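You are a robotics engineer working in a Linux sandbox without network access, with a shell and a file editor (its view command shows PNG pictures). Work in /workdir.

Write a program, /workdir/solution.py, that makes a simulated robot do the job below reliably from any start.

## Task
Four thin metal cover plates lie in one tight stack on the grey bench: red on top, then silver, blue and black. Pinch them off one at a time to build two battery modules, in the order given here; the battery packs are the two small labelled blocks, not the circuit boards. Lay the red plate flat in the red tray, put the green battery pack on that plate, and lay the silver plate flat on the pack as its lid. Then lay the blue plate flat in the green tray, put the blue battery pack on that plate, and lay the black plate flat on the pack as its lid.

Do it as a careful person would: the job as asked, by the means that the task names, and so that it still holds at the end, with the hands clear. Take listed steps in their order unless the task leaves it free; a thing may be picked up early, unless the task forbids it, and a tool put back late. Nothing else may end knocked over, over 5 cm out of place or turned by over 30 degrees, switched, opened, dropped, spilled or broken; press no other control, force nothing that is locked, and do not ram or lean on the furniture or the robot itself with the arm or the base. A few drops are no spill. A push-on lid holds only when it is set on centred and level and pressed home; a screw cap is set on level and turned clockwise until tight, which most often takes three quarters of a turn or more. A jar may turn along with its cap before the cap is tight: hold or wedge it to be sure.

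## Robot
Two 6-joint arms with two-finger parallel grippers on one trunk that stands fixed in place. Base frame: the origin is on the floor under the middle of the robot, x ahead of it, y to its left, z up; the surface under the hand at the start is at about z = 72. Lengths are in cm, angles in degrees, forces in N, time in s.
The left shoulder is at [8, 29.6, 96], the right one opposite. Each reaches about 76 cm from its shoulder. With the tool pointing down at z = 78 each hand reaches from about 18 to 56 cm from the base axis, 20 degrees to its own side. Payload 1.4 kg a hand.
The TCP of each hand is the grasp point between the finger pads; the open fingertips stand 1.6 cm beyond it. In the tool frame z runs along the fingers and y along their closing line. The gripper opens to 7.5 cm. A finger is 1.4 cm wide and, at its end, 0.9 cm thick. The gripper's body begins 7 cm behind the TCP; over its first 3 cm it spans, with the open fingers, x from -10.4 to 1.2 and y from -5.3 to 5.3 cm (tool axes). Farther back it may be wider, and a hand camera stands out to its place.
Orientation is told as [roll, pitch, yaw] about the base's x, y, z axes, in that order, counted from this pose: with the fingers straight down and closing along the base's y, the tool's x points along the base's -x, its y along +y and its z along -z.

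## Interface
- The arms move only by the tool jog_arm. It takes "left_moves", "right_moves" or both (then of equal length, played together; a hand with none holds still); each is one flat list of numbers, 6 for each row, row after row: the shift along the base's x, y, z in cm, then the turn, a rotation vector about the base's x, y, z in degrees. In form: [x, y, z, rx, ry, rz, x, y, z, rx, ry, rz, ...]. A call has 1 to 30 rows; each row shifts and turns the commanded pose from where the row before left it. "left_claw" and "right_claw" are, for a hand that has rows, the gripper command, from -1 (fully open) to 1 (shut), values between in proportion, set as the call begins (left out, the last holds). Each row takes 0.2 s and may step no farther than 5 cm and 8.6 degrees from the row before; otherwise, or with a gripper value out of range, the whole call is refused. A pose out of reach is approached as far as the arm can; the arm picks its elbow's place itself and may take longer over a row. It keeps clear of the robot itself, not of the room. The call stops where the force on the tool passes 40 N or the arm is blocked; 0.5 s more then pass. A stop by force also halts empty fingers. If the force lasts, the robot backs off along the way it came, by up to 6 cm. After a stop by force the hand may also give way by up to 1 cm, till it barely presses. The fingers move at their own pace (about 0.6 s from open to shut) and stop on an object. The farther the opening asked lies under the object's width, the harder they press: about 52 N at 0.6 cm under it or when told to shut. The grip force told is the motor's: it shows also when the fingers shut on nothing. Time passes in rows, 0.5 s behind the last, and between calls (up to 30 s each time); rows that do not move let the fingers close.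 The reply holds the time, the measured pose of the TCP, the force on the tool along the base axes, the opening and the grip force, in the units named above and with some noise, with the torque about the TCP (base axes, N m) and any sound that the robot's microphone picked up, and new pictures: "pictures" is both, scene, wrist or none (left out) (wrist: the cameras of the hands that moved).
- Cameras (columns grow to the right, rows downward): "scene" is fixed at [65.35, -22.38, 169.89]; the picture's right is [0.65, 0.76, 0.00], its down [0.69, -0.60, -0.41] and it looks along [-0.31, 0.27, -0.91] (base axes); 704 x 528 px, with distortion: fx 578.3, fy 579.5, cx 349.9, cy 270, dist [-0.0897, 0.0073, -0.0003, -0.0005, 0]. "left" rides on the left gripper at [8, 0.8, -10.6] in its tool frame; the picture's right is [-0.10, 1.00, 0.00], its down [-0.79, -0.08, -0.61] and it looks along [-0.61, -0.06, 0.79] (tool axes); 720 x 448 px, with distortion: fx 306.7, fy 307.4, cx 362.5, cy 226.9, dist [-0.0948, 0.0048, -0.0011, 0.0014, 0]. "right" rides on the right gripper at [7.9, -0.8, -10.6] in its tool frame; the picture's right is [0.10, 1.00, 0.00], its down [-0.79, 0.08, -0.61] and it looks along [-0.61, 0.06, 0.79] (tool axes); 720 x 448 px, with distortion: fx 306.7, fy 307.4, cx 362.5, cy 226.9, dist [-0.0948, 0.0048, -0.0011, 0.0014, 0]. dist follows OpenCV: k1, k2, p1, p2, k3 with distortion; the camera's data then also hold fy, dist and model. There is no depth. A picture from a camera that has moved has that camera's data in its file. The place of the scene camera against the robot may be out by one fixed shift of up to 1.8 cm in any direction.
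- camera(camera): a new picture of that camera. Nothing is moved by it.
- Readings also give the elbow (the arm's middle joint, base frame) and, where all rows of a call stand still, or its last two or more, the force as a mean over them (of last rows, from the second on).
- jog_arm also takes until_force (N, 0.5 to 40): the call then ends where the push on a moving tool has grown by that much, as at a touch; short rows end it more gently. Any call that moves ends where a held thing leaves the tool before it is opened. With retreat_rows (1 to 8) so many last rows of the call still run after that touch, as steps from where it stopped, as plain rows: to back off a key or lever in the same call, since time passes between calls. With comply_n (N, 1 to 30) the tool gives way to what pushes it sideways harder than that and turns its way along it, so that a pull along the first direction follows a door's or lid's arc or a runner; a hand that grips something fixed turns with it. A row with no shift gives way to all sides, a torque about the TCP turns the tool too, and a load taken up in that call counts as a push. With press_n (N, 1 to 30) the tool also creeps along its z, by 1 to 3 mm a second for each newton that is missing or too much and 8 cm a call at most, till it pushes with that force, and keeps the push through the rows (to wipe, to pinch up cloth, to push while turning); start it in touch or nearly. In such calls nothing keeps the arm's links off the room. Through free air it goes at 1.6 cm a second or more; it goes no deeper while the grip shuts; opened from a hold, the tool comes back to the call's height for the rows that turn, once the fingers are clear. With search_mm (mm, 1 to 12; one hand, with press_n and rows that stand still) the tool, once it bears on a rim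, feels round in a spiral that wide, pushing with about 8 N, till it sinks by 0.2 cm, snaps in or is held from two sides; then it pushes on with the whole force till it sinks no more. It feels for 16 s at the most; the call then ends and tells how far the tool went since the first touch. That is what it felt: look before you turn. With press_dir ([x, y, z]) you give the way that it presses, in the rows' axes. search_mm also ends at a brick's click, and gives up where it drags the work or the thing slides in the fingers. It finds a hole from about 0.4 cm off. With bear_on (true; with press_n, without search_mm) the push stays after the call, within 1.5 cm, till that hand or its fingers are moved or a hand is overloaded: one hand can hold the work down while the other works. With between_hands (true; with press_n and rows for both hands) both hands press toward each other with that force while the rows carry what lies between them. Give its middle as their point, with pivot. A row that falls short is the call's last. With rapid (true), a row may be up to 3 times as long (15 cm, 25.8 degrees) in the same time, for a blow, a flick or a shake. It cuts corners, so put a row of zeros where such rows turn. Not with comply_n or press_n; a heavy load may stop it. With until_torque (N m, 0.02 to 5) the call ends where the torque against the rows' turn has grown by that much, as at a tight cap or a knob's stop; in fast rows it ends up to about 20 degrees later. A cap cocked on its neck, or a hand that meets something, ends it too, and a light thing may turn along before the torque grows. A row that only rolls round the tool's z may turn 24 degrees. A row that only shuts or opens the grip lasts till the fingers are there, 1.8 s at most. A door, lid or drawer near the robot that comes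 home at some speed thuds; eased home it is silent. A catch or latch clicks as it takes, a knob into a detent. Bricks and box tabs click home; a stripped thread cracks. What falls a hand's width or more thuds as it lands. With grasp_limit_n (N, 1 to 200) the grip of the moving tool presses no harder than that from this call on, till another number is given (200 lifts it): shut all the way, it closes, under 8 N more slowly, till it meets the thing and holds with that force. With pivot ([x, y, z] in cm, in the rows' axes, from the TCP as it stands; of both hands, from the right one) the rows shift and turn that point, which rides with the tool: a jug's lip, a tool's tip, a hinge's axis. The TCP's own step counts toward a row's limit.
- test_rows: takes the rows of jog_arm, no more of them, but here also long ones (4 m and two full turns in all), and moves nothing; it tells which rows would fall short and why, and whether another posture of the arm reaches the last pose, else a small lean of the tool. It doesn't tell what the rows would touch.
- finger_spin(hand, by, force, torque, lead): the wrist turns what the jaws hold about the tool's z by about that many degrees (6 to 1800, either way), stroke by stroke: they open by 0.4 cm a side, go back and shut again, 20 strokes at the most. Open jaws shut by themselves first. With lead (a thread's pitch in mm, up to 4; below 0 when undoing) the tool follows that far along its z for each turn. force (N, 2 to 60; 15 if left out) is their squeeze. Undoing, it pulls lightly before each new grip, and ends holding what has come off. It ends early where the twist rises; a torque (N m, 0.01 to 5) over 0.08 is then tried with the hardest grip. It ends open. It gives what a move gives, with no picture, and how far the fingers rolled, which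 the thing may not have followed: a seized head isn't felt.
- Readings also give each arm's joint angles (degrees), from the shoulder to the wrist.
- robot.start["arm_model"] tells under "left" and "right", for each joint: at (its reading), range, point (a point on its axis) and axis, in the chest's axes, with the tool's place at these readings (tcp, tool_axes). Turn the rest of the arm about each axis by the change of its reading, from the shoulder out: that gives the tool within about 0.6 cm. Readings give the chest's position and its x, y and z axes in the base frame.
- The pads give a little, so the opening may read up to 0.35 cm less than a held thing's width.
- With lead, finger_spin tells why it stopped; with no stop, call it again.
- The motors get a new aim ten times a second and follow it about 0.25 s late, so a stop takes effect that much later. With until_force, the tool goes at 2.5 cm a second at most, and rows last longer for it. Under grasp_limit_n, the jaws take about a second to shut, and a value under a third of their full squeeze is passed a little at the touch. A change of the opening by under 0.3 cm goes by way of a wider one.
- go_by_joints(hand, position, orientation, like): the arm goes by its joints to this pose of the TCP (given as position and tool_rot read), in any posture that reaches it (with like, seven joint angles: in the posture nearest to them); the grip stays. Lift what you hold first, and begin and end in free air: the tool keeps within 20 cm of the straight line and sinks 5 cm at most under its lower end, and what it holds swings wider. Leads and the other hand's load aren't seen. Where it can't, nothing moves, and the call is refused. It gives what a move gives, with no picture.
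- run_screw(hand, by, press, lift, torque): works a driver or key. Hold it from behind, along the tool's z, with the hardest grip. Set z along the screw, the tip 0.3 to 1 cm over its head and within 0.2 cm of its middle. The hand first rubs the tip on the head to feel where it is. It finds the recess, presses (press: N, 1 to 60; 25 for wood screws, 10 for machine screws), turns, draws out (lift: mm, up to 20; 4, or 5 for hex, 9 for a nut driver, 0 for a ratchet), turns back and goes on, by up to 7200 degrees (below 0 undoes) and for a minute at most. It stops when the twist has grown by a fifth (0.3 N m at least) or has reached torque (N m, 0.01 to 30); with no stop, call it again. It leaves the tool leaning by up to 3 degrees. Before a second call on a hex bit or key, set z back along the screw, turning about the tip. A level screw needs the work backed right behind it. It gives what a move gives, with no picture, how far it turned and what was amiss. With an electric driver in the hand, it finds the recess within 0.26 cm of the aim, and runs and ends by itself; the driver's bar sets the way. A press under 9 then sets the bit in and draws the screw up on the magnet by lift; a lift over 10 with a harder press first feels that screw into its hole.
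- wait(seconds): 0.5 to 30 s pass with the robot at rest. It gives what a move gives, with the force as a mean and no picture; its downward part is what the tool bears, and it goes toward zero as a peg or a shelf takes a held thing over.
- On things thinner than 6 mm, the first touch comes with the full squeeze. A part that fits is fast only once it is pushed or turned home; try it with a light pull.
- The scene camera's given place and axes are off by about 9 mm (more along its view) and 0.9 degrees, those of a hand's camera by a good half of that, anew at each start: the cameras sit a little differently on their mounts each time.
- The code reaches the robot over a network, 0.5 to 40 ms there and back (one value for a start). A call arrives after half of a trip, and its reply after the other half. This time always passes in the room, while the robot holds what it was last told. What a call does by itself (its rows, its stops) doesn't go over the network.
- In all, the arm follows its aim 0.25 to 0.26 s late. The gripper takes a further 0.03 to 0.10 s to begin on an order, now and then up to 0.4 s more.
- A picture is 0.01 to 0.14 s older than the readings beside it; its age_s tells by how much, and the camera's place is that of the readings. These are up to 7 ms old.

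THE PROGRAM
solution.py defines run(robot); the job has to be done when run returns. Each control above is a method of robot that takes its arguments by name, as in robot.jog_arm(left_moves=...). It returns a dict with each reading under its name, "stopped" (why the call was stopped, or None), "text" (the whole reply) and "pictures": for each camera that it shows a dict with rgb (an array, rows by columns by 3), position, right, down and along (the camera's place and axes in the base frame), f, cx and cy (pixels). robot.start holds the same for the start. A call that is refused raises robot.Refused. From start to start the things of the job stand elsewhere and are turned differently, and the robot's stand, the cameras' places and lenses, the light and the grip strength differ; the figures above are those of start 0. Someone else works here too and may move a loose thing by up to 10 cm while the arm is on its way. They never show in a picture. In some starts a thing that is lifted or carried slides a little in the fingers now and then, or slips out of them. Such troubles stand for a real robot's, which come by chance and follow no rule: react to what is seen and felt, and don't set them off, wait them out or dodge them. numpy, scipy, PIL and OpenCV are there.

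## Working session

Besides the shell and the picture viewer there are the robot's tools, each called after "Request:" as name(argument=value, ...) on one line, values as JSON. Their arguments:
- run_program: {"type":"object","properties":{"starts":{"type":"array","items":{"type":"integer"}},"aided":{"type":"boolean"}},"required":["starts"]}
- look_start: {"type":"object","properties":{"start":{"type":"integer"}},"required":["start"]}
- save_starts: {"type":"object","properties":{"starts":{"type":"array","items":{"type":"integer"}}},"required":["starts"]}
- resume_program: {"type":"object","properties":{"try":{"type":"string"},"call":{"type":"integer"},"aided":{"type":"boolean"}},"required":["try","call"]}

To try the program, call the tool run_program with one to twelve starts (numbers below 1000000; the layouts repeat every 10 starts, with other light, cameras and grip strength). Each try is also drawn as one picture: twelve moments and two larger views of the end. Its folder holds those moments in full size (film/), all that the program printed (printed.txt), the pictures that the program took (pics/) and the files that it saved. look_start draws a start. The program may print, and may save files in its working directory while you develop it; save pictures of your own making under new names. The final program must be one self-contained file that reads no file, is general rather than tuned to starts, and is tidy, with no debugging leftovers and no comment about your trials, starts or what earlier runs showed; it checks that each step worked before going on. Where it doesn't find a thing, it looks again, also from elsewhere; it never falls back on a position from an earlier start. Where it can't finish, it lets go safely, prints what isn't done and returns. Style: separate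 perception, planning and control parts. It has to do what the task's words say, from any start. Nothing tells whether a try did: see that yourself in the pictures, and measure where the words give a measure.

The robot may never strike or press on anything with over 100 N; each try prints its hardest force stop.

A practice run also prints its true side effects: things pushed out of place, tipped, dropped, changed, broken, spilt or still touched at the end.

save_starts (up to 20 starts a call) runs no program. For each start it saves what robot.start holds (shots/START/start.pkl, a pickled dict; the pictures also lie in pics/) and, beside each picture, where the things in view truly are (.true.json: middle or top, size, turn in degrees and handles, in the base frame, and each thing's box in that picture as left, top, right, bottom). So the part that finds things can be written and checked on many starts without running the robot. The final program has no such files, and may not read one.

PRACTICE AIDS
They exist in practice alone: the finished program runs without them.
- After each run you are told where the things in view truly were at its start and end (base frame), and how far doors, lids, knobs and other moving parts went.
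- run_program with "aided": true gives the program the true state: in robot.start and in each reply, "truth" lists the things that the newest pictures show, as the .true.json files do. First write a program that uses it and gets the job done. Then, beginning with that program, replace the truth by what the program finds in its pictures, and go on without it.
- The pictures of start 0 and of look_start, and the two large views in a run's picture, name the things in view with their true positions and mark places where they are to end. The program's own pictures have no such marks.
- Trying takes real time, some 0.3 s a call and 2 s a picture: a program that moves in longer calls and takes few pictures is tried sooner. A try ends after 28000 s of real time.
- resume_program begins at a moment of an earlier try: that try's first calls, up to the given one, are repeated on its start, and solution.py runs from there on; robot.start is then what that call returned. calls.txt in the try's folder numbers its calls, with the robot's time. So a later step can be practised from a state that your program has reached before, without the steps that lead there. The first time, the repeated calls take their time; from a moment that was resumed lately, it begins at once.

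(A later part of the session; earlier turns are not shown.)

View /workdir/pics/a.png

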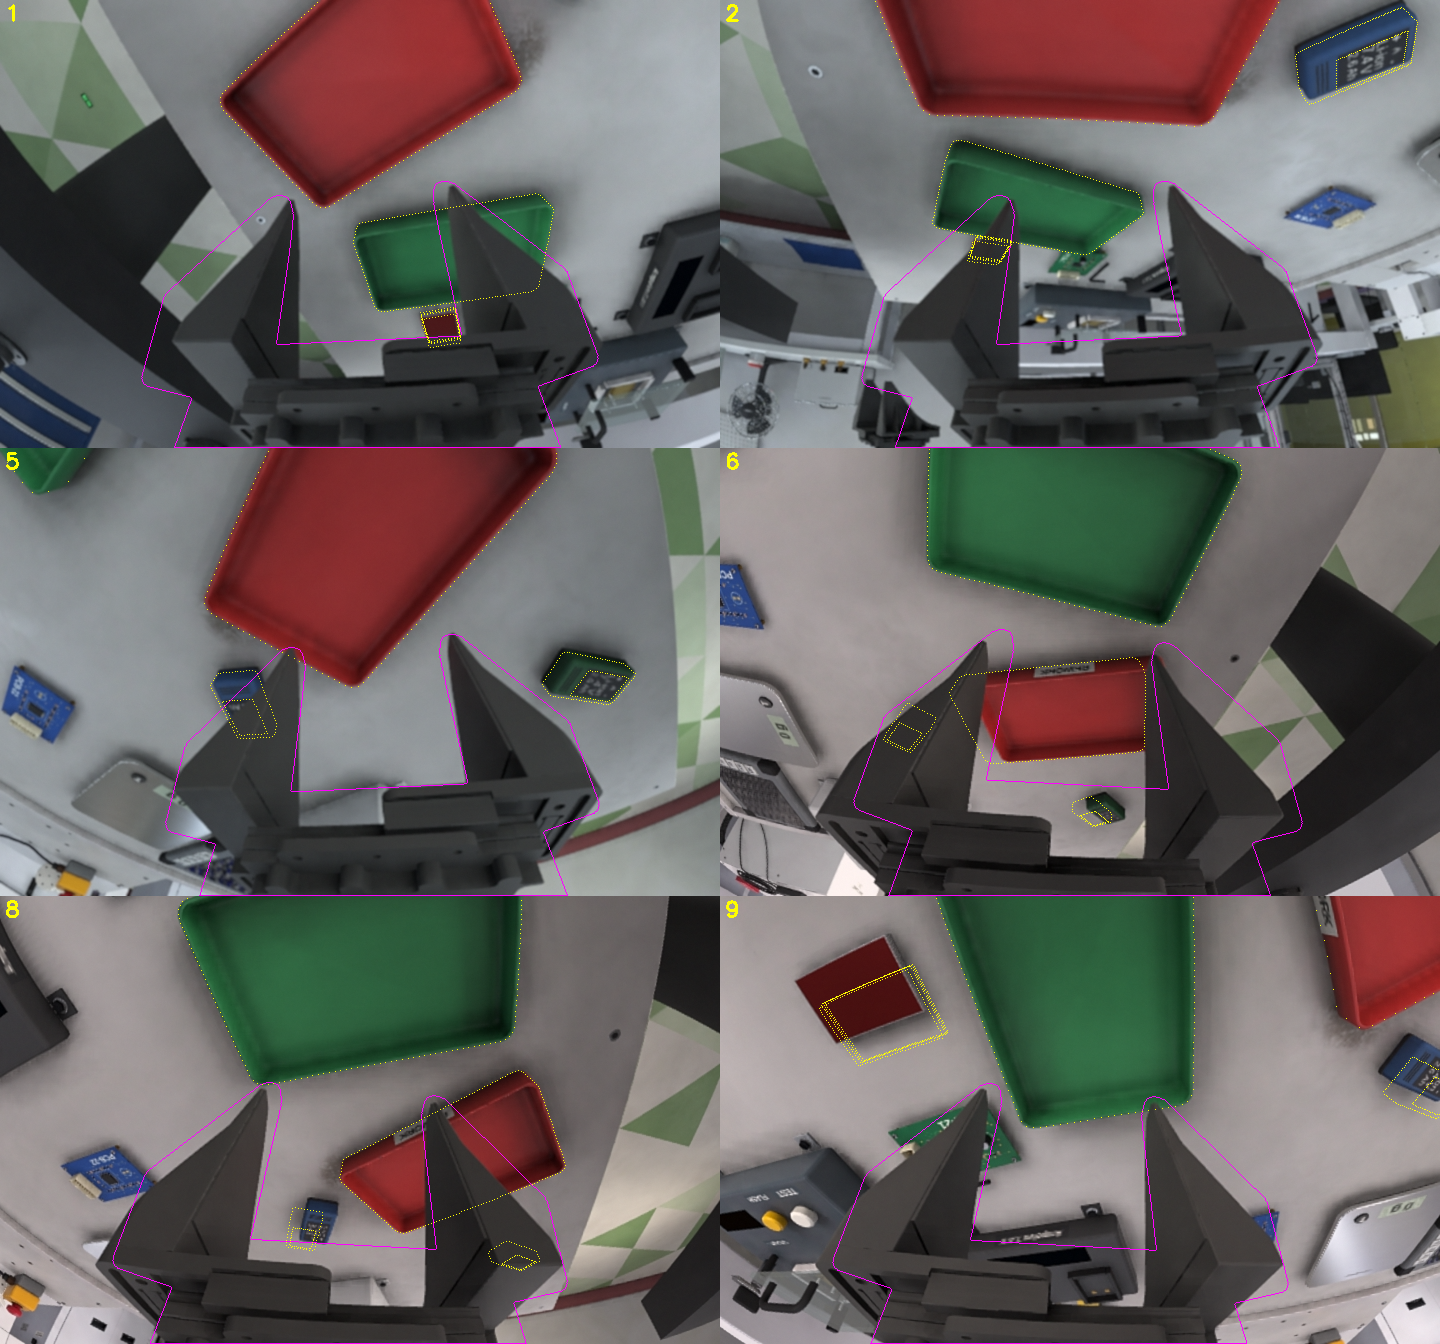

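```bash
cd /workdir; ls; wc -l src/*.py; cat build.sh; ls dev; ls -d runs/* 2>/dev/null | tail -20
```

```text
__pycache__
bak
build.sh
dev
pics
runs
shots
solution.py
src
start0
   37 src/00_head.py
  166 src/10_geometry.py
  111 src/20_views.py
  249 src/30_outlines.py
  159 src/40_calibration.py
  322 src/50_world.py
  291 src/60_planning.py
  167 src/70_control.py
  260 src/80_handling.py
  203 src/90_job.py
 1965 total
#!/bin/bash
cd /workdir; cat src/[0-9]*.py "$@" > solution.py; python3 -m py_compile solution.py && echo built
D.pkl
E.pkl
a1.py
a2.py
a3.py
a4.py
a5.py
a6.py
a7.py
b1.py
b2.py
b3.py
b4.py
base.py
c1.py
c2.py
c3.py
c4.py
c5.py
cov.py
d1.py
drop.py
e1.py
e2.py
e3.py
e4.py
e5.py
e6.py
e7.py
e8.py
ed.py
fric.py
hook.py
i1.py
kin.py
lg.sh
load.py
m1.py
m2.py
m3.py
m4.py
mv.py
near.py
p1.py
p2.py
peek.py
pp.py
q1.py
q2.py
q3.py
q4.py
r1.py
r2.py
rec.py
rim.py
rp.py
short.py
sil.py
sv.py
t1.py
t2.py
t3.py
t4.py
t5.py
t6.py
t7.py
vis.py
wb.py
xlib.py
runs/026_start206
runs/026_start207
runs/026_start208
runs/026_start209
runs/027_start200
runs/028_start200
runs/029_start200
runs/030_start200
runs/031_start200
runs/033_start203
runs/034_start203
runs/035_start200
runs/035_start203
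runs/036_start200
runs/036_start203
runs/036_start206
runs/036_start211
runs/036_start214
runs/036_start215
runs/038_start216
```

```bash
cd /workdir; cat src/00_head.py src/10_geometry.py src/20_views.py
```

```text
"""Builds two battery modules from a tight stack of four thin cover plates.

Perception fits the outlines of the known things to the pictures and, from the same fits,
calibrates the soft arms and the cameras. Planning chooses grips, places and routes that the arms
reach. Control moves an arm against its joint friction. The job does each step, looks whether it
worked, and redoes what did not. Lengths are in cm, angles in degrees, forces in N.
"""

from collections import Counter, defaultdict
from contextlib import suppress
from copy import copy
from dataclasses import dataclass, replace
from itertools import compress, product

import cv2
import numpy as np
from scipy.linalg import block_diag
from scipy.spatial.transform import Rotation

SIDES = ("left", "right")
BENCH_Z = 72.0
BENCH_AREA = np.array([[20.0, 76.0], [-48.0, 52.0]])
CARRY_Z = BENCH_Z + 4.4
TIP_BEYOND_TCP = 1.6
TIP_EDGE = 0.25
FULL_OPENING = 7.5
PINCH_DEPTH = 0.1
TRAY_FLOOR = 0.4
TRAY_INSIDE = (18.8, 11.8)


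class Setback(Exception):
    """A step did not work; the job looks again and retries."""


class Lost(Exception):
    """A thing was not found, so the job cannot go on."""


# ---------------------------------------------------------------------------
# Geometry
# ---------------------------------------------------------------------------

def rotation(vector):
    """Matrix of a rotation vector in degrees."""
    return cv2.Rodrigues(np.radians(np.asarray(vector, float)))[0]


def rotation_vector(matrix):
    """Rotation vector, in degrees, of a matrix."""
    return Rotation.from_matrix(matrix).as_rotvec(degrees=True)


def attitude(yaw, lean=0.0, roll=0.0):
    """Axes turned by yaw, with the fingers leaning forward and the closing line rolled."""
    return rotation([0, 0, yaw]) @ rotation([0, -lean, 0]) @ rotation([roll, 0, 0])


def wrapped(angle, period=360.0):
    return (angle + period / 2) % period - period / 2


def skew(v):
    return np.array([[0, -v[2], v[1]], [v[2], 0, -v[0]], [-v[1], v[0], 0]])


def nearest_rotation(matrix):
    left, _, right = np.linalg.svd(matrix)
    return left @ right


def twist_transfer(offset):
    """Maps a small twist (cm, degrees) at one point to the same motion at a point that far away."""
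    matrix = np.eye(6)
    matrix[:3, 3:] = -np.radians(skew(offset))
    return matrix


def twist_axes(R):
    """Maps a twist given in the axes R to the axes that R is given in."""
    return np.kron(np.eye(2), R)


class Pose:
    """A rigid placement. Things have x along their length and z up; a hand has its origin between
    the fingertips, y along the closing line and z from the fingertips toward the wrist."""

    def __init__(self, p=(0.0, 0.0, 0.0), R=None):
        self.p = np.array(p, float)
        self.R = np.eye(3) if R is None else R

    @classmethod
    def level(cls, x, y, z, yaw):
        return cls([x, y, z], attitude(yaw))

    @classmethod
    def of_twist(cls, twist):
        return cls(twist[:3], rotation(twist[3:]))

    def __matmul__(self, other):
        if isinstance(other, Pose):
            return Pose(self.p + self.R @ other.p, self.R @ other.R)
        return np.asarray(other, float) @ self.R.T + self.p

    @property
    def inverse(self):
        return Pose(-self.R.T @ self.p, self.R.T)

    @property
    def twist(self):
        return np.r_[self.p, rotation_vector(self.R)]

    @property
    def yaw(self):
        return np.degrees(np.arctan2(self.R[1, 0], self.R[0, 0]))

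    @property
    def tilt(self):
        return np.degrees(np.arccos(np.clip(self.R[2, 2], -1, 1)))

    def shifted(self, shift):
        return Pose(self.p + shift, self.R)

    def raised(self, height):
        return self.shifted([0, 0, height])

    def turned(self, angle):
        """The same placement turned about its own z axis."""
        return Pose(self.p, self.R @ attitude(angle))

    def step_to(self, other):
        """Shift and turn, in the outer axes, that lead from this placement to the other."""
        return np.r_[other.p - self.p, rotation_vector(other.R @ self.R.T)]

    def distance(self, other):
        """Distance as seen from above."""
        return np.linalg.norm(self.p[:2] - other.p[:2])


class Chain:
    """The nominal kinematics of one arm: it swings, bends in three joints, rolls and spins."""

    MOVING = [0, 1, 3, 4, 5, 6]
    SQUARE = np.array([0.0, 0.0, 90.0, 90.0, 90.0, 0.0])
    TOOL_IN_HAND = Pose([0, 0, TIP_BEYOND_TCP], np.diag([-1.0, 1.0, -1.0]))

    def __init__(self, start, side):
        model = start["arm_model"][side]
        chest = Pose(start["chest position"], nearest_rotation(np.transpose(start["chest axes"])))
        tool = chest @ Pose(model["tcp"], nearest_rotation(np.transpose(model["tool_axes"])))
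        axes = np.array(model["axis"])[self.MOVING] @ chest.R.T
        self.side = side
        self.limits = np.array(model["range"])[self.MOVING]
        self.hand, self.axes, self.points = self.bend(
            tool @ self.TOOL_IN_HAND.inverse, axes / np.linalg.norm(axes, axis=1, keepdims=True),
            chest @ np.array(model["point"])[self.MOVING], self.SQUARE - np.array(model["at"])[self.MOVING])
        self.wrist = np.r_[self.points[5, :2], self.points[4, 2]]

    @staticmethod
    def bend(hand, axes, points, angles):
        """The hand, the joints' axes and points on them, after the joints have turned by these angles."""
        link, new_axes, new_points = Pose(), [], []
        for axis, point, angle in zip(axes, points, angles):
            new_axes.append(link.R @ axis)
            new_points.append(link @ point)
            turn = rotation(axis * angle)
            link = link @ Pose(point - turn @ point, turn)
        return link @ hand, np.array(new_axes), np.array(new_points)

    def forward(self, joints):
        """The hand, and the twist that one degree of each joint gives it."""
        hand, axes, points = self.bend(self.hand, self.axes, self.points, joints - self.SQUARE)
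        return hand, np.vstack([np.radians(np.cross(axes, hand.p - points)).T, axes.T])

    def inverse(self, hand):
        """The joint angles, elbow up, that put the hand there; None if the arm is too short."""
        wrist = hand @ (self.hand.inverse @ self.wrist) - self.points[0]
        swing = np.degrees(np.arctan2(wrist[1], wrist[0]))
        pitch, roll, spin = Rotation.from_matrix(attitude(-swing) @ hand.R).as_euler("YXZ", degrees=True)
        links = np.diff(np.vstack([self.points[:4], self.wrist]), axis=0)
        mount, upper, fore, last = links[:, 0] + 1j * links[:, 2]
        goal = np.hypot(*wrist[:2]) + 1j * wrist[2] - mount - last * np.exp(-1j * np.radians(pitch))
        cosine = (abs(goal) ** 2 - abs(upper) ** 2 - abs(fore) ** 2) / (2 * abs(upper * fore))
        if abs(cosine) > 1:
            return None
        elbow = np.angle(fore / upper) + np.arccos(cosine)
        shoulder, elbow = np.degrees([np.angle((upper + fore * np.exp(-1j * elbow)) / goal), elbow])
        angles = np.array([swing, shoulder, elbow, pitch - shoulder - elbow, roll, spin])
        return self.SQUARE + angles * np.sign(self.axes.sum(1))

    def read_hand(self, reading):
        roll, pitch, yaw = reading[self.side + "_tool_rot"]
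        R = attitude(yaw, -pitch, roll)
        return Pose(reading[self.side + "_position"] - TIP_BEYOND_TCP * R[:, 2], R)

    def read_joints(self, reading):
        """The joint angles, sharpened by the finer reading of the tool's position."""
        joints = np.array(reading[self.side + "_joint angles"])[self.MOVING]
        hand, jacobian = self.forward(joints)
        weight = np.array([6.0, 6.0, 6.0, 1.0, 1.0, 1.0])
        system = np.vstack([jacobian * weight[:, None], np.eye(6)])
        error = np.r_[hand.step_to(self.read_hand(reading)) * weight, np.zeros(6)]
        return joints + np.linalg.lstsq(system, error, rcond=None)[0]


# ---------------------------------------------------------------------------
# Perception: pictures
# ---------------------------------------------------------------------------

LEAST_CHROMA = {"red": 0.3, "green": 0.15, "blue": 0.24}
GREYS = {"silver": (0.25, 9.0), "black": (-1.0, 0.62)}


class View:
    """One picture with its lens, and the calibration's best guess of where it was taken from."""

    def __init__(self, camera, picture, joints=None):
        self.camera, self.joints = camera, joints
        self.focal = np.array([picture["f"], picture.get("fy", picture["f"])])
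        self.centre = np.array([picture["cx"], picture["cy"]])
        self.distortion = np.array(picture.get("dist", np.zeros(5)), float)
        self.pose = reported_pose(picture)
        self.doubt = np.zeros((6, 6))
        self.image = picture["rgb"].astype(np.float32)
        self.hidden = np.zeros(self.image.shape[:2], np.uint8)
        self.image /= bench_grey(self.image, self.colours(self.project(level_grid(BENCH_AREA, 1.0, BENCH_Z))))

    def pixels(self, local):
        """Pixels of points given in the camera's axes; far outside the picture where not in view."""
        depth = np.maximum(local[..., 2], 1e-3)
        x, y = local[..., 0] / depth, local[..., 1] / depth
        r2 = x * x + y * y
        k1, k2, p1, p2, k3 = self.distortion
        radial = 1 + r2 * (k1 + r2 * (k2 + r2 * k3))
        bent = np.stack([x * radial + 2 * p1 * x * y + p2 * (r2 + 2 * x * x),
                         y * radial + 2 * p2 * x * y + p1 * (r2 + 2 * y * y)], -1)
        return np.where((r2 < 3.5)[..., None], bent * self.focal + self.centre, -1e4)

    def project(self, points):
        return self.pixels(self.pose.inverse @ points)

    def doubt_at(self, pose):
        """Covariance, in its own axes, that the camera's uncertainty lends to a thing's pose."""
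        transfer = twist_axes(pose.R.T) @ twist_transfer(pose.p - self.pose.p)
        return transfer @ self.doubt @ transfer.T

    def behind(self, solids, margin):
        """A copy of the view that these convex solids, widened by a margin in pixels, block."""
        view = copy(self)
        view.hidden = self.hidden.copy()
        for corners in solids:
            local = self.pose.inverse @ corners
            if local[:, 2].max() > 0:
                local[:, 2] = np.maximum(local[:, 2], 0.56 * np.linalg.norm(local[:, :2], axis=1) + 1e-3)
                hull = cv2.convexHull(np.round(self.pixels(local)).astype(np.int32))
                cv2.fillConvexPoly(view.hidden, hull, 1)
                cv2.polylines(view.hidden, [hull], True, 1, 2 * int(margin) + 1)
        return view

    def colours(self, pixels):
        """Colours at a grid of pixels; not a number outside the picture and where it is blocked."""
        where = pixels.astype(np.float32)
        colours = cv2.remap(self.image, where, None, cv2.INTER_LINEAR, borderValue=(np.nan,) * 3)
        colours[cv2.remap(self.hidden, where, None, cv2.INTER_NEAREST) > 0] = np.nan
        return colours


def reported_pose(picture):
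    axes = np.transpose([picture["right"], picture["down"], picture["along"]])
    return Pose(picture["position"], nearest_rotation(axes))


def level_grid(area, spacing, height):
    """Rows and columns of points that cover an area at this height."""
    xs, ys = np.meshgrid(*(np.arange(low, high, spacing) for low, high in area))
    return np.dstack([xs, ys, np.full(xs.shape, height)])


def bench_grey(image, samples):
    """The colour that the well lit bench has in an image, given samples of which most show the bench."""
    samples = np.vstack([samples[np.isfinite(samples[..., 0])], np.zeros(3)]) + 1
    cast = np.median(samples / samples.mean(1, keepdims=True), axis=0)
    colours = image[::5, ::5].reshape(-1, 3) / cast
    light = colours.mean(1)
    greys = light[(np.ptp(colours, axis=1) < 0.25 * light) & (light > np.percentile(light, 60))]
    return cast * max(np.median(greys if len(greys) else light), 1)


def chroma(colours, name):
    red, green, blue = np.moveaxis(colours, -1, 0)
    if name == "red":
        return red - np.maximum(green, blue)
    if name == "green":
        return green - np.maximum(np.maximum(red, 2.5 * red - 1.5 * blue), 1.4 * blue - 0.4 * green)
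    return blue - np.maximum(red, 2 * green - blue)


def purity(colours, name):
    """Above 1 where the colours pass as the named one."""
    light = colours.mean(-1)
    if name in GREYS:
        darkest, lightest = GREYS[name]
        neutral = 2 - np.ptp(colours, axis=-1) / (0.25 * light + 0.05)
        return np.minimum(neutral, 1 + 5 * np.minimum(light - darkest, lightest - light))
    return chroma(colours, name) / (LEAST_CHROMA[name] * (light + 0.06))


def hand_solids(opening):
    """Corners, in the hand's axes, of the two fingers and the gripper's body."""
    finger = np.array([[-0.4, 0, 0], [0.25, 0, 0], [-0.4, 0.3, 0], [0.8, 0, 1.6], [-0.5, 0.7, 2.4],
                       [2.6, 0, 8.0], [-1.3, 0, 7.0], [-1.3, 2.0, 6.4], [-0.6, 2.0, 8.6]])
    finger[:, 1] += opening / 2
    body = np.array(list(product((-0.6, 4.0), (-4.0, 4.0), (7.9, 11.0))))
    return [finger, finger * [1, -1, 1], body]
```

```bash
cd /workdir; cat src/30_outlines.py src/40_calibration.py
```

```text
# ---------------------------------------------------------------------------
# Perception: finding a thing in a picture and fitting its outline
# ---------------------------------------------------------------------------

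def ring(length, width, radius, height, middle=(0.0, 0.0)):
    """Corners of a level rectangle with rounded corners."""
    angles = np.radians(np.linspace(0, 90, 4) + np.arange(0, 360, 90)[:, None])
    x = np.array([[1], [-1], [-1], [1]]) * (length / 2 - radius) + radius * np.cos(angles)
    y = np.array([[1], [1], [-1], [-1]]) * (width / 2 - radius) + radius * np.sin(angles)
    return np.c_[x.ravel() + middle[0], y.ravel() + middle[1], np.full(x.size, height)]


class Profiles:
    """Colours along lines that cross an outline from within, in steps of half a pixel."""

    PADDING = 5

    def __init__(self, view, pixels, normals, reach):
        steps = np.arange(-2 * (reach + self.PADDING), 2 * (reach + self.PADDING) + 1) / 2
        self.colours = view.colours(pixels[:, None] + normals[:, None] * steps[:, None])
        self.offsets = self.at(steps[None], 0)[0]

    def at(self, values, shift):
        """For each place on the lines, the value that many pixels farther out."""
        first = int(2 * (self.PADDING + shift))
        return values[:, first:values.shape[1] - 4 * self.PADDING + first]

    def drop(self, values):
        return self.at(values, -1) - self.at(values, 1)


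def colour_edge(profiles, colour):
    """Strength of the edge at which a colour ends, and where such an edge is plausible."""
    values, pure = chroma(profiles.colours, colour), purity(profiles.colours, colour)
    plausible = (profiles.at(pure, -3) > 1) & (profiles.at(values, 3) < 0.35 * profiles.at(values, -3))
    return profiles.drop(values), plausible & (profiles.drop(values) > 0.025)


def body_edge(profiles, colour):
    """The same, but without a say where the colour goes on beyond the outline."""
    strength, plausible = colour_edge(profiles, colour)
    goes_on = (purity(profiles.colours, colour) > 1).mean(1) > 0.8
    return np.where(goes_on[:, None] & ~plausible.any(1, keepdims=True), np.nan, strength), plausible


def label_edge(profiles, colour):
    """The same for the edge of a dark label or seam on a coloured ground."""
    values, pure = chroma(profiles.colours, colour), purity(profiles.colours, colour)
    plausible = (profiles.at(pure, 2) > 1) & (profiles.at(values, -2) < 0.5 * profiles.at(values, 2))
    return -profiles.drop(values), plausible & (profiles.drop(values) < -0.02)


def face_edge(profiles, colour):
    """The same for the first sharp change, of whatever colour, at which a plate's smooth face ends."""
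    colours = sum(np.roll(profiles.colours, shift, 0) for shift in (-1, 0, 1)) / 3
    change = np.linalg.norm(np.roll(colours, -2, 1) - np.roll(colours, 2, 1), axis=2)
    step, roughness = profiles.at(change, 0), np.maximum(profiles.at(change, -3), profiles.at(change, -4))
    plausible = (profiles.at(purity(colours, colour), -3) > 1) & (step > 2 * roughness + 0.04)
    return step, plausible & (step >= profiles.at(change, -0.5)) & (step >= profiles.at(change, 0.5))


@dataclass(frozen=True, eq=False)
class Shape:
    """A kind of thing: the convex contours that show, the turns that change its look, and how wide
    the fingers open for it."""

    name: str
    size: tuple
    contours: tuple
    opening: float = FULL_OPENING
    turns: tuple = (0,)

    @property
    def body(self):
        length, width, height = self.size
        return np.vstack([ring(length, width, 0.05, 0.0), ring(length, width, 0.05, height)])

    def lowest_corner(self, pose):
        corners = pose @ self.body
        return corners[corners[:, 2].argmin()]

    def footprint(self, margin=0.0, spacing=0.3):
        """A grid of points on the underside."""
        xs, ys = (np.linspace(-extent / 2 - margin, extent / 2 + margin, int(extent / spacing) + 2)
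                  for extent in self.size[:2])
        return np.array(list(product(xs, ys, [0.0])))


TRAY = Shape("tray", (20.0, 13.0, 2.5),
             ((np.vstack([ring(19.67, 12.67, 0.9, 0.0), ring(20.0, 13.0, 1.0, 2.2)]), colour_edge),))
PACK = Shape("pack", (7.0, 3.8, 2.2),
             ((np.vstack([ring(6.9, 3.7, 0.3, 0.65), ring(6.9, 3.7, 0.3, 2.05)]), body_edge),
              (ring(4.35, 2.8, 0.02, 2.2, (0.6, 0)), label_edge)), opening=6.4, turns=(0, 180))
PACK_ON_SIDE = Shape("pack", (7.0, 2.2, 3.8),
                     ((ring(6.7, 1.5, 0.2, 3.75, (0, 0.27)), body_edge),
                      (ring(6.0, 0.4, 0.02, 3.8, (0, -0.68)), label_edge)), opening=4.4, turns=(0, 180))
PLATE = Shape("plate", (8.0, 5.0, 0.2), ((ring(7.7, 4.75, 0.05, 0.2), face_edge),), opening=6.2)
GREY_RIM = 0.16


def outline(view, pose, corners, spacing=3.0):
    """Evenly spaced points on the outline of a convex solid: in its own axes, as pixels, and normals."""
    local = view.pose.inverse @ pose @ corners
    if local[:, 2].min() < 1:
        return np.zeros((0, 3)), np.zeros((0, 2)), np.zeros((0, 2))
    flat = local[:, :2] / local[:, 2:]
    first = cv2.convexHull(flat.astype(np.float32), returnPoints=False)[:, 0]
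    last = np.roll(first, -1)
    ends = np.r_[0, np.cumsum(np.linalg.norm(flat[first] - flat[last], axis=1))]
    count = int(np.clip(ends[-1] * view.focal[0] / spacing, 40, 200))
    along = np.interp((np.arange(count) + 0.5) / count * ends[-1], ends, np.arange(len(ends)))
    first, last, share = first[along.astype(int)], last[along.astype(int)], along % 1
    share = share * local[first, 2] / (share * local[first, 2] + (1 - share) * local[last, 2])
    runs = corners[last] - corners[first]
    points = corners[first] + share[:, None] * runs
    pixels = view.project(pose @ points)
    tangents = view.project(pose @ (points + 1e-3 * runs)) - pixels
    tangents /= np.linalg.norm(tangents, axis=1, keepdims=True) + 1e-12
    return points, pixels, np.c_[tangents[:, 1], -tangents[:, 0]]


def find_edges(view, pixels, normals, cue, colour, reach):
    """How far out along each normal the edge lies (not a number if nowhere), and which are in view."""
    profiles = Profiles(view, pixels, normals, reach)
    strength, plausible = cue(profiles, colour)
    score = np.where(plausible, np.sqrt(np.abs(strength)), 0) * np.exp(-0.5 * (profiles.offsets / reach) ** 2)
    rows = np.arange(len(pixels))
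    best = np.clip(np.nan_to_num(score).argmax(1), 1, len(profiles.offsets) - 2)
    before, peak, after = (strength[rows, best + step] for step in (-1, 0, 1))
    fraction = np.clip(0.5 * (after - before) / np.maximum(2 * peak - before - after, 1e-6), -1, 1)
    offsets = np.where(score[rows, best] > 0, profiles.offsets[best] + fraction / 2, np.nan)
    return offsets, np.isfinite(strength[:, np.abs(profiles.offsets) <= 2]).all(1)


def share_in_view(view, shape, pose):
    """The share of a thing's outline that nothing would hide."""
    pixels = outline(view, pose, shape.contours[0][0])[1]
    return np.isfinite(view.colours(pixels[None])[0, :, 0]).mean() if len(pixels) else 0.0


@dataclass
class Sighting:
    """A fitted outline. For a twist t of the pose, |matrix @ t - misfit| tells how ill it would fit."""

    pose: Pose
    in_camera: Pose
    matrix: np.ndarray
    misfit: np.ndarray
    visible: float
    support: float
    surprise: float


def fit_outline(view, shape, colour, guess, covariance, sigmas=2):
    """Moves a guessed pose, as far as its covariance allows, until the contours lie on the edges.
    The edge of a grey face may show on either side of the plate's bare rim."""
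    prior = np.linalg.inv(covariance)
    twist, ceiling = np.zeros(6), 45
    rim = GREY_RIM * view.focal[0] / np.linalg.norm(guess.p - view.pose.p) if colour in GREYS else 0.0
    for _ in range(8):
        pose = guess @ Pose.of_twist(twist)
        slopes, offsets, visible = [], [], []
        for corners, cue in shape.contours:
            points, pixels, normals = outline(view, pose, corners)
            if not len(points):
                return None
            moved = [view.project(pose @ Pose.of_twist(step) @ points) for step in 0.01 * np.eye(6)]
            slopes.append(np.einsum("knc,nc->nk", (moved - pixels) / 0.01, normals))
            spread = np.sqrt(np.median(np.einsum("nk,kl,nl->n", slopes[-1], covariance, slopes[-1])))
            reach = int(np.clip(sigmas * spread, 3, ceiling))
            found, seen = find_edges(view, pixels + rim / 2 * normals, normals, cue, colour, reach + int(rim / 2))
            offsets.append(found)
            visible.append(seen)
        slopes, offsets, visible = np.vstack(slopes), np.concatenate(offsets), np.concatenate(visible)
        found = np.isfinite(offsets)
        if found.sum() < 12:
            return None
        slopes, offsets, step = slopes[found], offsets[found], np.zeros(6)
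        scale = max(0.5, reach / 4)
        for _ in range(5):
            on_rim = np.clip(offsets - slopes @ step, -rim / 2, rim / 2) * 0.85
            weights = 24 / len(found) / (scale ** 2 + (offsets - on_rim - slopes @ step) ** 2)
            step = np.linalg.solve(slopes.T * weights @ slopes + prior,
                                   slopes.T * weights @ (offsets - on_rim) - prior @ twist)
        twist += step
        ceiling = max(3, int(0.62 * reach))
    pose, misfit = guess @ Pose.of_twist(twist), offsets - on_rim - slopes @ step
    blur_bias = np.r_[np.sqrt(weights), 1 / (0.4 + rim / 2)]
    system = np.vstack([np.c_[slopes, misfit] * np.sqrt(weights)[:, None], np.zeros(7)])
    reduced = np.linalg.qr(np.c_[blur_bias, system], mode="r")[1:7, 1:]
    support = np.count_nonzero((np.abs(misfit) < 1.3) & visible[found]) / max(visible.sum(), 1)
    return Sighting(pose, view.pose.inverse @ pose, reduced[:, :6], reduced[:, 6],
                    visible.mean(), support, twist @ prior @ twist)


def box(x, y, length, width):
    return (np.abs(x) < length / 2) & (np.abs(y) < width / 2)


def patterns(shape, x, y):
    """Weights, over a top view of the shape, for its colour, for edges along y, and for any edge."""
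    length, width, _ = shape.size
    inside = box(x, y, length - 0.5, width - 0.5)
    around = box(x, y, length + 2.4, width + 2.4) & ~box(x, y, length + 0.8, width + 0.8)
    parts = [[(0.6, inside), (-0.4, around)]]
    if shape is PACK:
        parts = [[(0.45, inside & ~box(x, y, 4.6, 3.0)), (-0.3, box(x, y, 3.4, 2.4)), (-0.25, around)]]
    if shape is PLATE:
        ends = box(np.abs(x) - length / 2 + 0.1, y, 0.5, width - 0.8)
        sides = box(x, np.abs(y) - width / 2 + 0.1, length - 0.8, 0.5)
        face = box(x, y, length - 1.6, width - 1.6)
        parts = [[(0.4, inside), (-0.1, around)], [(0.3, ends), (-0.3, sides)], [(-0.3, face)]]
    return [sum(weight * region / region.sum() for weight, region in part).astype(np.float32) for part in parts]


def edge_map(colours):
    """Sharp edges as complex numbers of a size up to 1, whose angle is twice that of the edge's normal."""
    smooth = cv2.GaussianBlur(colours, (3, 3), 0)
    gradients = cv2.Sobel(smooth, -1, 1, 0) + 1j * cv2.Sobel(smooth, -1, 0, 1)
    squares = np.nan_to_num((gradients ** 2).sum(2) / 64)
    squares = cv2.blur(squares.real, (5, 5)) + 1j * cv2.blur(squares.imag, (5, 5))
    return squares / (np.abs(squares) + 0.035 ** 2)


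def search(view, shape, colour, height, area, count):
    """Scores and poses at which a level thing at that height is likeliest to be, within an area."""
    cell = 0.5 if shape is TRAY else 0.24
    half = int((np.hypot(*shape.size[:2]) / 2 + 2) / cell)
    grid = level_grid(area + [-half * cell, half * cell], cell / 2, height + 0.8 * shape.size[2])
    colours = view.colours(view.project(grid))
    match = np.nan_to_num(np.clip(2 * (purity(colours, colour) - 1), -1, 1))[::2, ::2]
    edges = edge_map(colours)[::2, ::2]
    u, v = np.meshgrid(*[np.arange(-half, half + 1) * cell] * 2)
    yaws, scores = np.arange(0, 180, 7.5), []
    for turn in np.exp(-1j * np.radians(yaws)):
        local = (u + 1j * v) * turn
        features = match, (edges * turn ** 2).real, np.abs(edges)
        scores.append(sum(cv2.filter2D(feature.astype(np.float32), -1, weights)
                          for feature, weights in zip(features, patterns(shape, local.real, local.imag))))
    scores, grid = np.array(scores)[:, half:-half, half:-half], grid[::2, ::2][half:-half, half:-half]
    found = []
    for _ in range(count):
        yaw, row, column = best = np.unravel_index(scores.argmax(), scores.shape)
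        if scores[best] > 0.25:
            found.append((scores[best], Pose.level(*grid[row, column, :2], height, yaws[yaw])))
        scores[:, np.linalg.norm(grid - grid[row, column], axis=2) < 0.5 * shape.size[1]] = 0
    return found


# ---------------------------------------------------------------------------
# Perception: calibrating the arms and cameras from the fitted outlines
# ---------------------------------------------------------------------------

class Unknowns:
    """A block of errors to be estimated, with the covariance that they have beforehand."""

    def __init__(self, covariance):
        self.covariance, self.information = covariance, np.linalg.inv(covariance)
        self.errors = np.zeros(len(covariance))
        self.index = None


class Landmark(Unknowns):
    """The pose of a thing for as long as it stays put."""

    def __init__(self, anchor, covariance):
        super().__init__(covariance)
        self.anchor = anchor

    @property
    def pose(self):
        return self.anchor @ Pose.of_twist(self.errors)


class SceneCameraModel(Unknowns):
    def __init__(self, picture):
        super().__init__(np.diag([1.0, 1.0, 1.0, 0.8, 0.8, 0.8]) ** 2)
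        self.nominal = reported_pose(picture)

    def camera(self, _joints):
        """The camera's pose, and the twist that each error gives it."""
        return self.nominal @ Pose.of_twist(self.errors), twist_axes(self.nominal.R)


class ArmModel(Unknowns):
    """Where a hand and its camera truly are: the joints are offset and sag, the mounts are off."""

    JOINTS, STAND, MOUNT = slice(0, 9), slice(9, 15), slice(15, 21)

    def __init__(self, start, side):
        offsets, sag = [1.0, 1.5, 1.5, 4.0, 1.5, 3.0], [0.6, 0.6, 0.6]
        stand, mount = [2.0, 1.0, 1.0, 1.2, 1.2, 1.2], [0.3, 0.3, 0.3, 0.35, 0.35, 0.35]
        super().__init__(np.diag(offsets + sag + stand + mount) ** 2)
        self.chain = Chain(start, side)
        self.shoulder = Pose(self.chain.points[0])
        self.nominal_mount = self.chain.read_hand(start).inverse @ reported_pose(start["pictures"][side])

    @property
    def stand(self):
        return self.shoulder @ Pose.of_twist(self.errors[self.STAND]) @ self.shoulder.inverse

    @property
    def mount(self):
        return self.nominal_mount @ Pose.of_twist(self.errors[self.MOUNT])

    def deflection(self, joints):
        """Maps the joints' errors to the angles by which the joints stand off their readings."""
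        levers = self.chain.forward(joints)[1][2]
        return np.c_[np.eye(6), np.diag(levers)[:, 1:4]]

    def hand(self, joints):
        return self.stand @ self.chain.forward(joints + self.deflection(joints) @ self.errors[self.JOINTS])[0]

    def camera(self, joints):
        """The camera's pose, and the twist that each error gives it."""
        deflection, stand = self.deflection(joints), self.stand
        hand, jacobian = self.chain.forward(joints + deflection @ self.errors[self.JOINTS])
        hand = stand @ hand
        camera = hand @ self.mount
        by_joints = twist_transfer(camera.p - hand.p) @ twist_axes(stand.R) @ jacobian @ deflection
        return camera, np.c_[by_joints, twist_transfer(camera.p - self.shoulder.p), twist_axes(camera.R)]

    def joints_for(self, hand):
        """The joint readings at which the hand is truly there; None if the arm is too short."""
        angles = self.chain.inverse(self.stand.inverse @ hand)
        if angles is None:
            return None
        unsagged = angles - self.errors[:6]
        return angles - self.deflection(unsagged) @ self.errors[self.JOINTS]


@dataclass
class Observation:
    model: Unknowns
    joints: np.ndarray
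    landmark: Landmark
    in_camera: Pose
    matrix: np.ndarray
    misfit: np.ndarray


class Calibration:
    """A robust least-squares estimate of all camera, arm and landmark errors from all sightings."""

    PLAY = np.diag([0.06, 0.06, 0.06, 0.15, 0.15, 0.15]) ** 2

    def __init__(self, start):
        self.blocks, self.observations, self.covariance = [], [], np.zeros((0, 0))
        self.models = {side: self.include(ArmModel(start, side)) for side in SIDES}
        self.models["scene"] = self.include(SceneCameraModel(start["pictures"]["scene"]))

    def include(self, block):
        block.index = len(self.covariance) + np.arange(len(block.errors))
        self.blocks.append(block)
        self.covariance = block_diag(self.covariance, block.covariance)
        return block

    def place(self, view):
        """Gives a view the present estimate of its camera's pose."""
        model = self.models[view.camera]
        view.pose, jacobian = model.camera(view.joints)
        view.doubt = jacobian @ self.covariance[np.ix_(model.index, model.index)] @ jacobian.T + self.PLAY

    @staticmethod
    def leverage(camera, pose):
        """Maps a twist of the camera to the twist by which a thing seems to move."""
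        return -twist_axes(pose.R.T) @ twist_transfer(pose.p - camera.p)

    def linearise(self, model, joints, landmark):
        """The landmark's pose in the camera's axes, its change with the errors, and their indices."""
        camera, jacobian = model.camera(joints)
        pose = landmark.pose
        slopes = np.c_[self.leverage(camera, pose) @ jacobian, np.eye(6)]
        return camera.inverse @ pose, slopes, np.r_[model.index, landmark.index]

    def doubt(self, view, landmark):
        """Covariance of the pose in which the landmark should show in this view."""
        _, slopes, index = self.linearise(self.models[view.camera], view.joints, landmark)
        leverage = self.leverage(view.pose, landmark.pose)
        return slopes @ self.covariance[np.ix_(index, index)] @ slopes.T + leverage @ self.PLAY @ leverage.T

    def add(self, view, landmark, sighting):
        play = sighting.matrix @ self.leverage(view.pose, sighting.pose)
        whiten = np.linalg.inv(np.linalg.cholesky(np.eye(6) + play @ self.PLAY @ play.T))
        self.observations.append(Observation(self.models[view.camera], view.joints, landmark,
                                             sighting.in_camera, whiten @ sighting.matrix,
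                                             whiten @ sighting.misfit))
        self.improve(trusted=self.observations[-1])
        self.improve()
        self.place(view)

    def improve(self, trusted=None):
        """One Gauss-Newton step in which ill-fitting observations, but for a trusted one, count little."""
        information = block_diag(*(block.information for block in self.blocks))
        gradient = information @ np.concatenate([block.errors for block in self.blocks])
        for seen in self.observations:
            in_camera, slopes, index = self.linearise(seen.model, seen.joints, seen.landmark)
            residual = seen.matrix @ (seen.in_camera.inverse @ in_camera).twist - seen.misfit
            slopes = seen.matrix @ slopes
            weight = 1 if seen is trusted else 1 / (1 + residual @ residual / 12)
            information[np.ix_(index, index)] += weight * slopes.T @ slopes
            gradient[index] += weight * slopes.T @ residual
        self.covariance = np.linalg.inv(information)
        step = self.covariance @ gradient
        for block in self.blocks:
            block.errors = block.errors - step[block.index]
```

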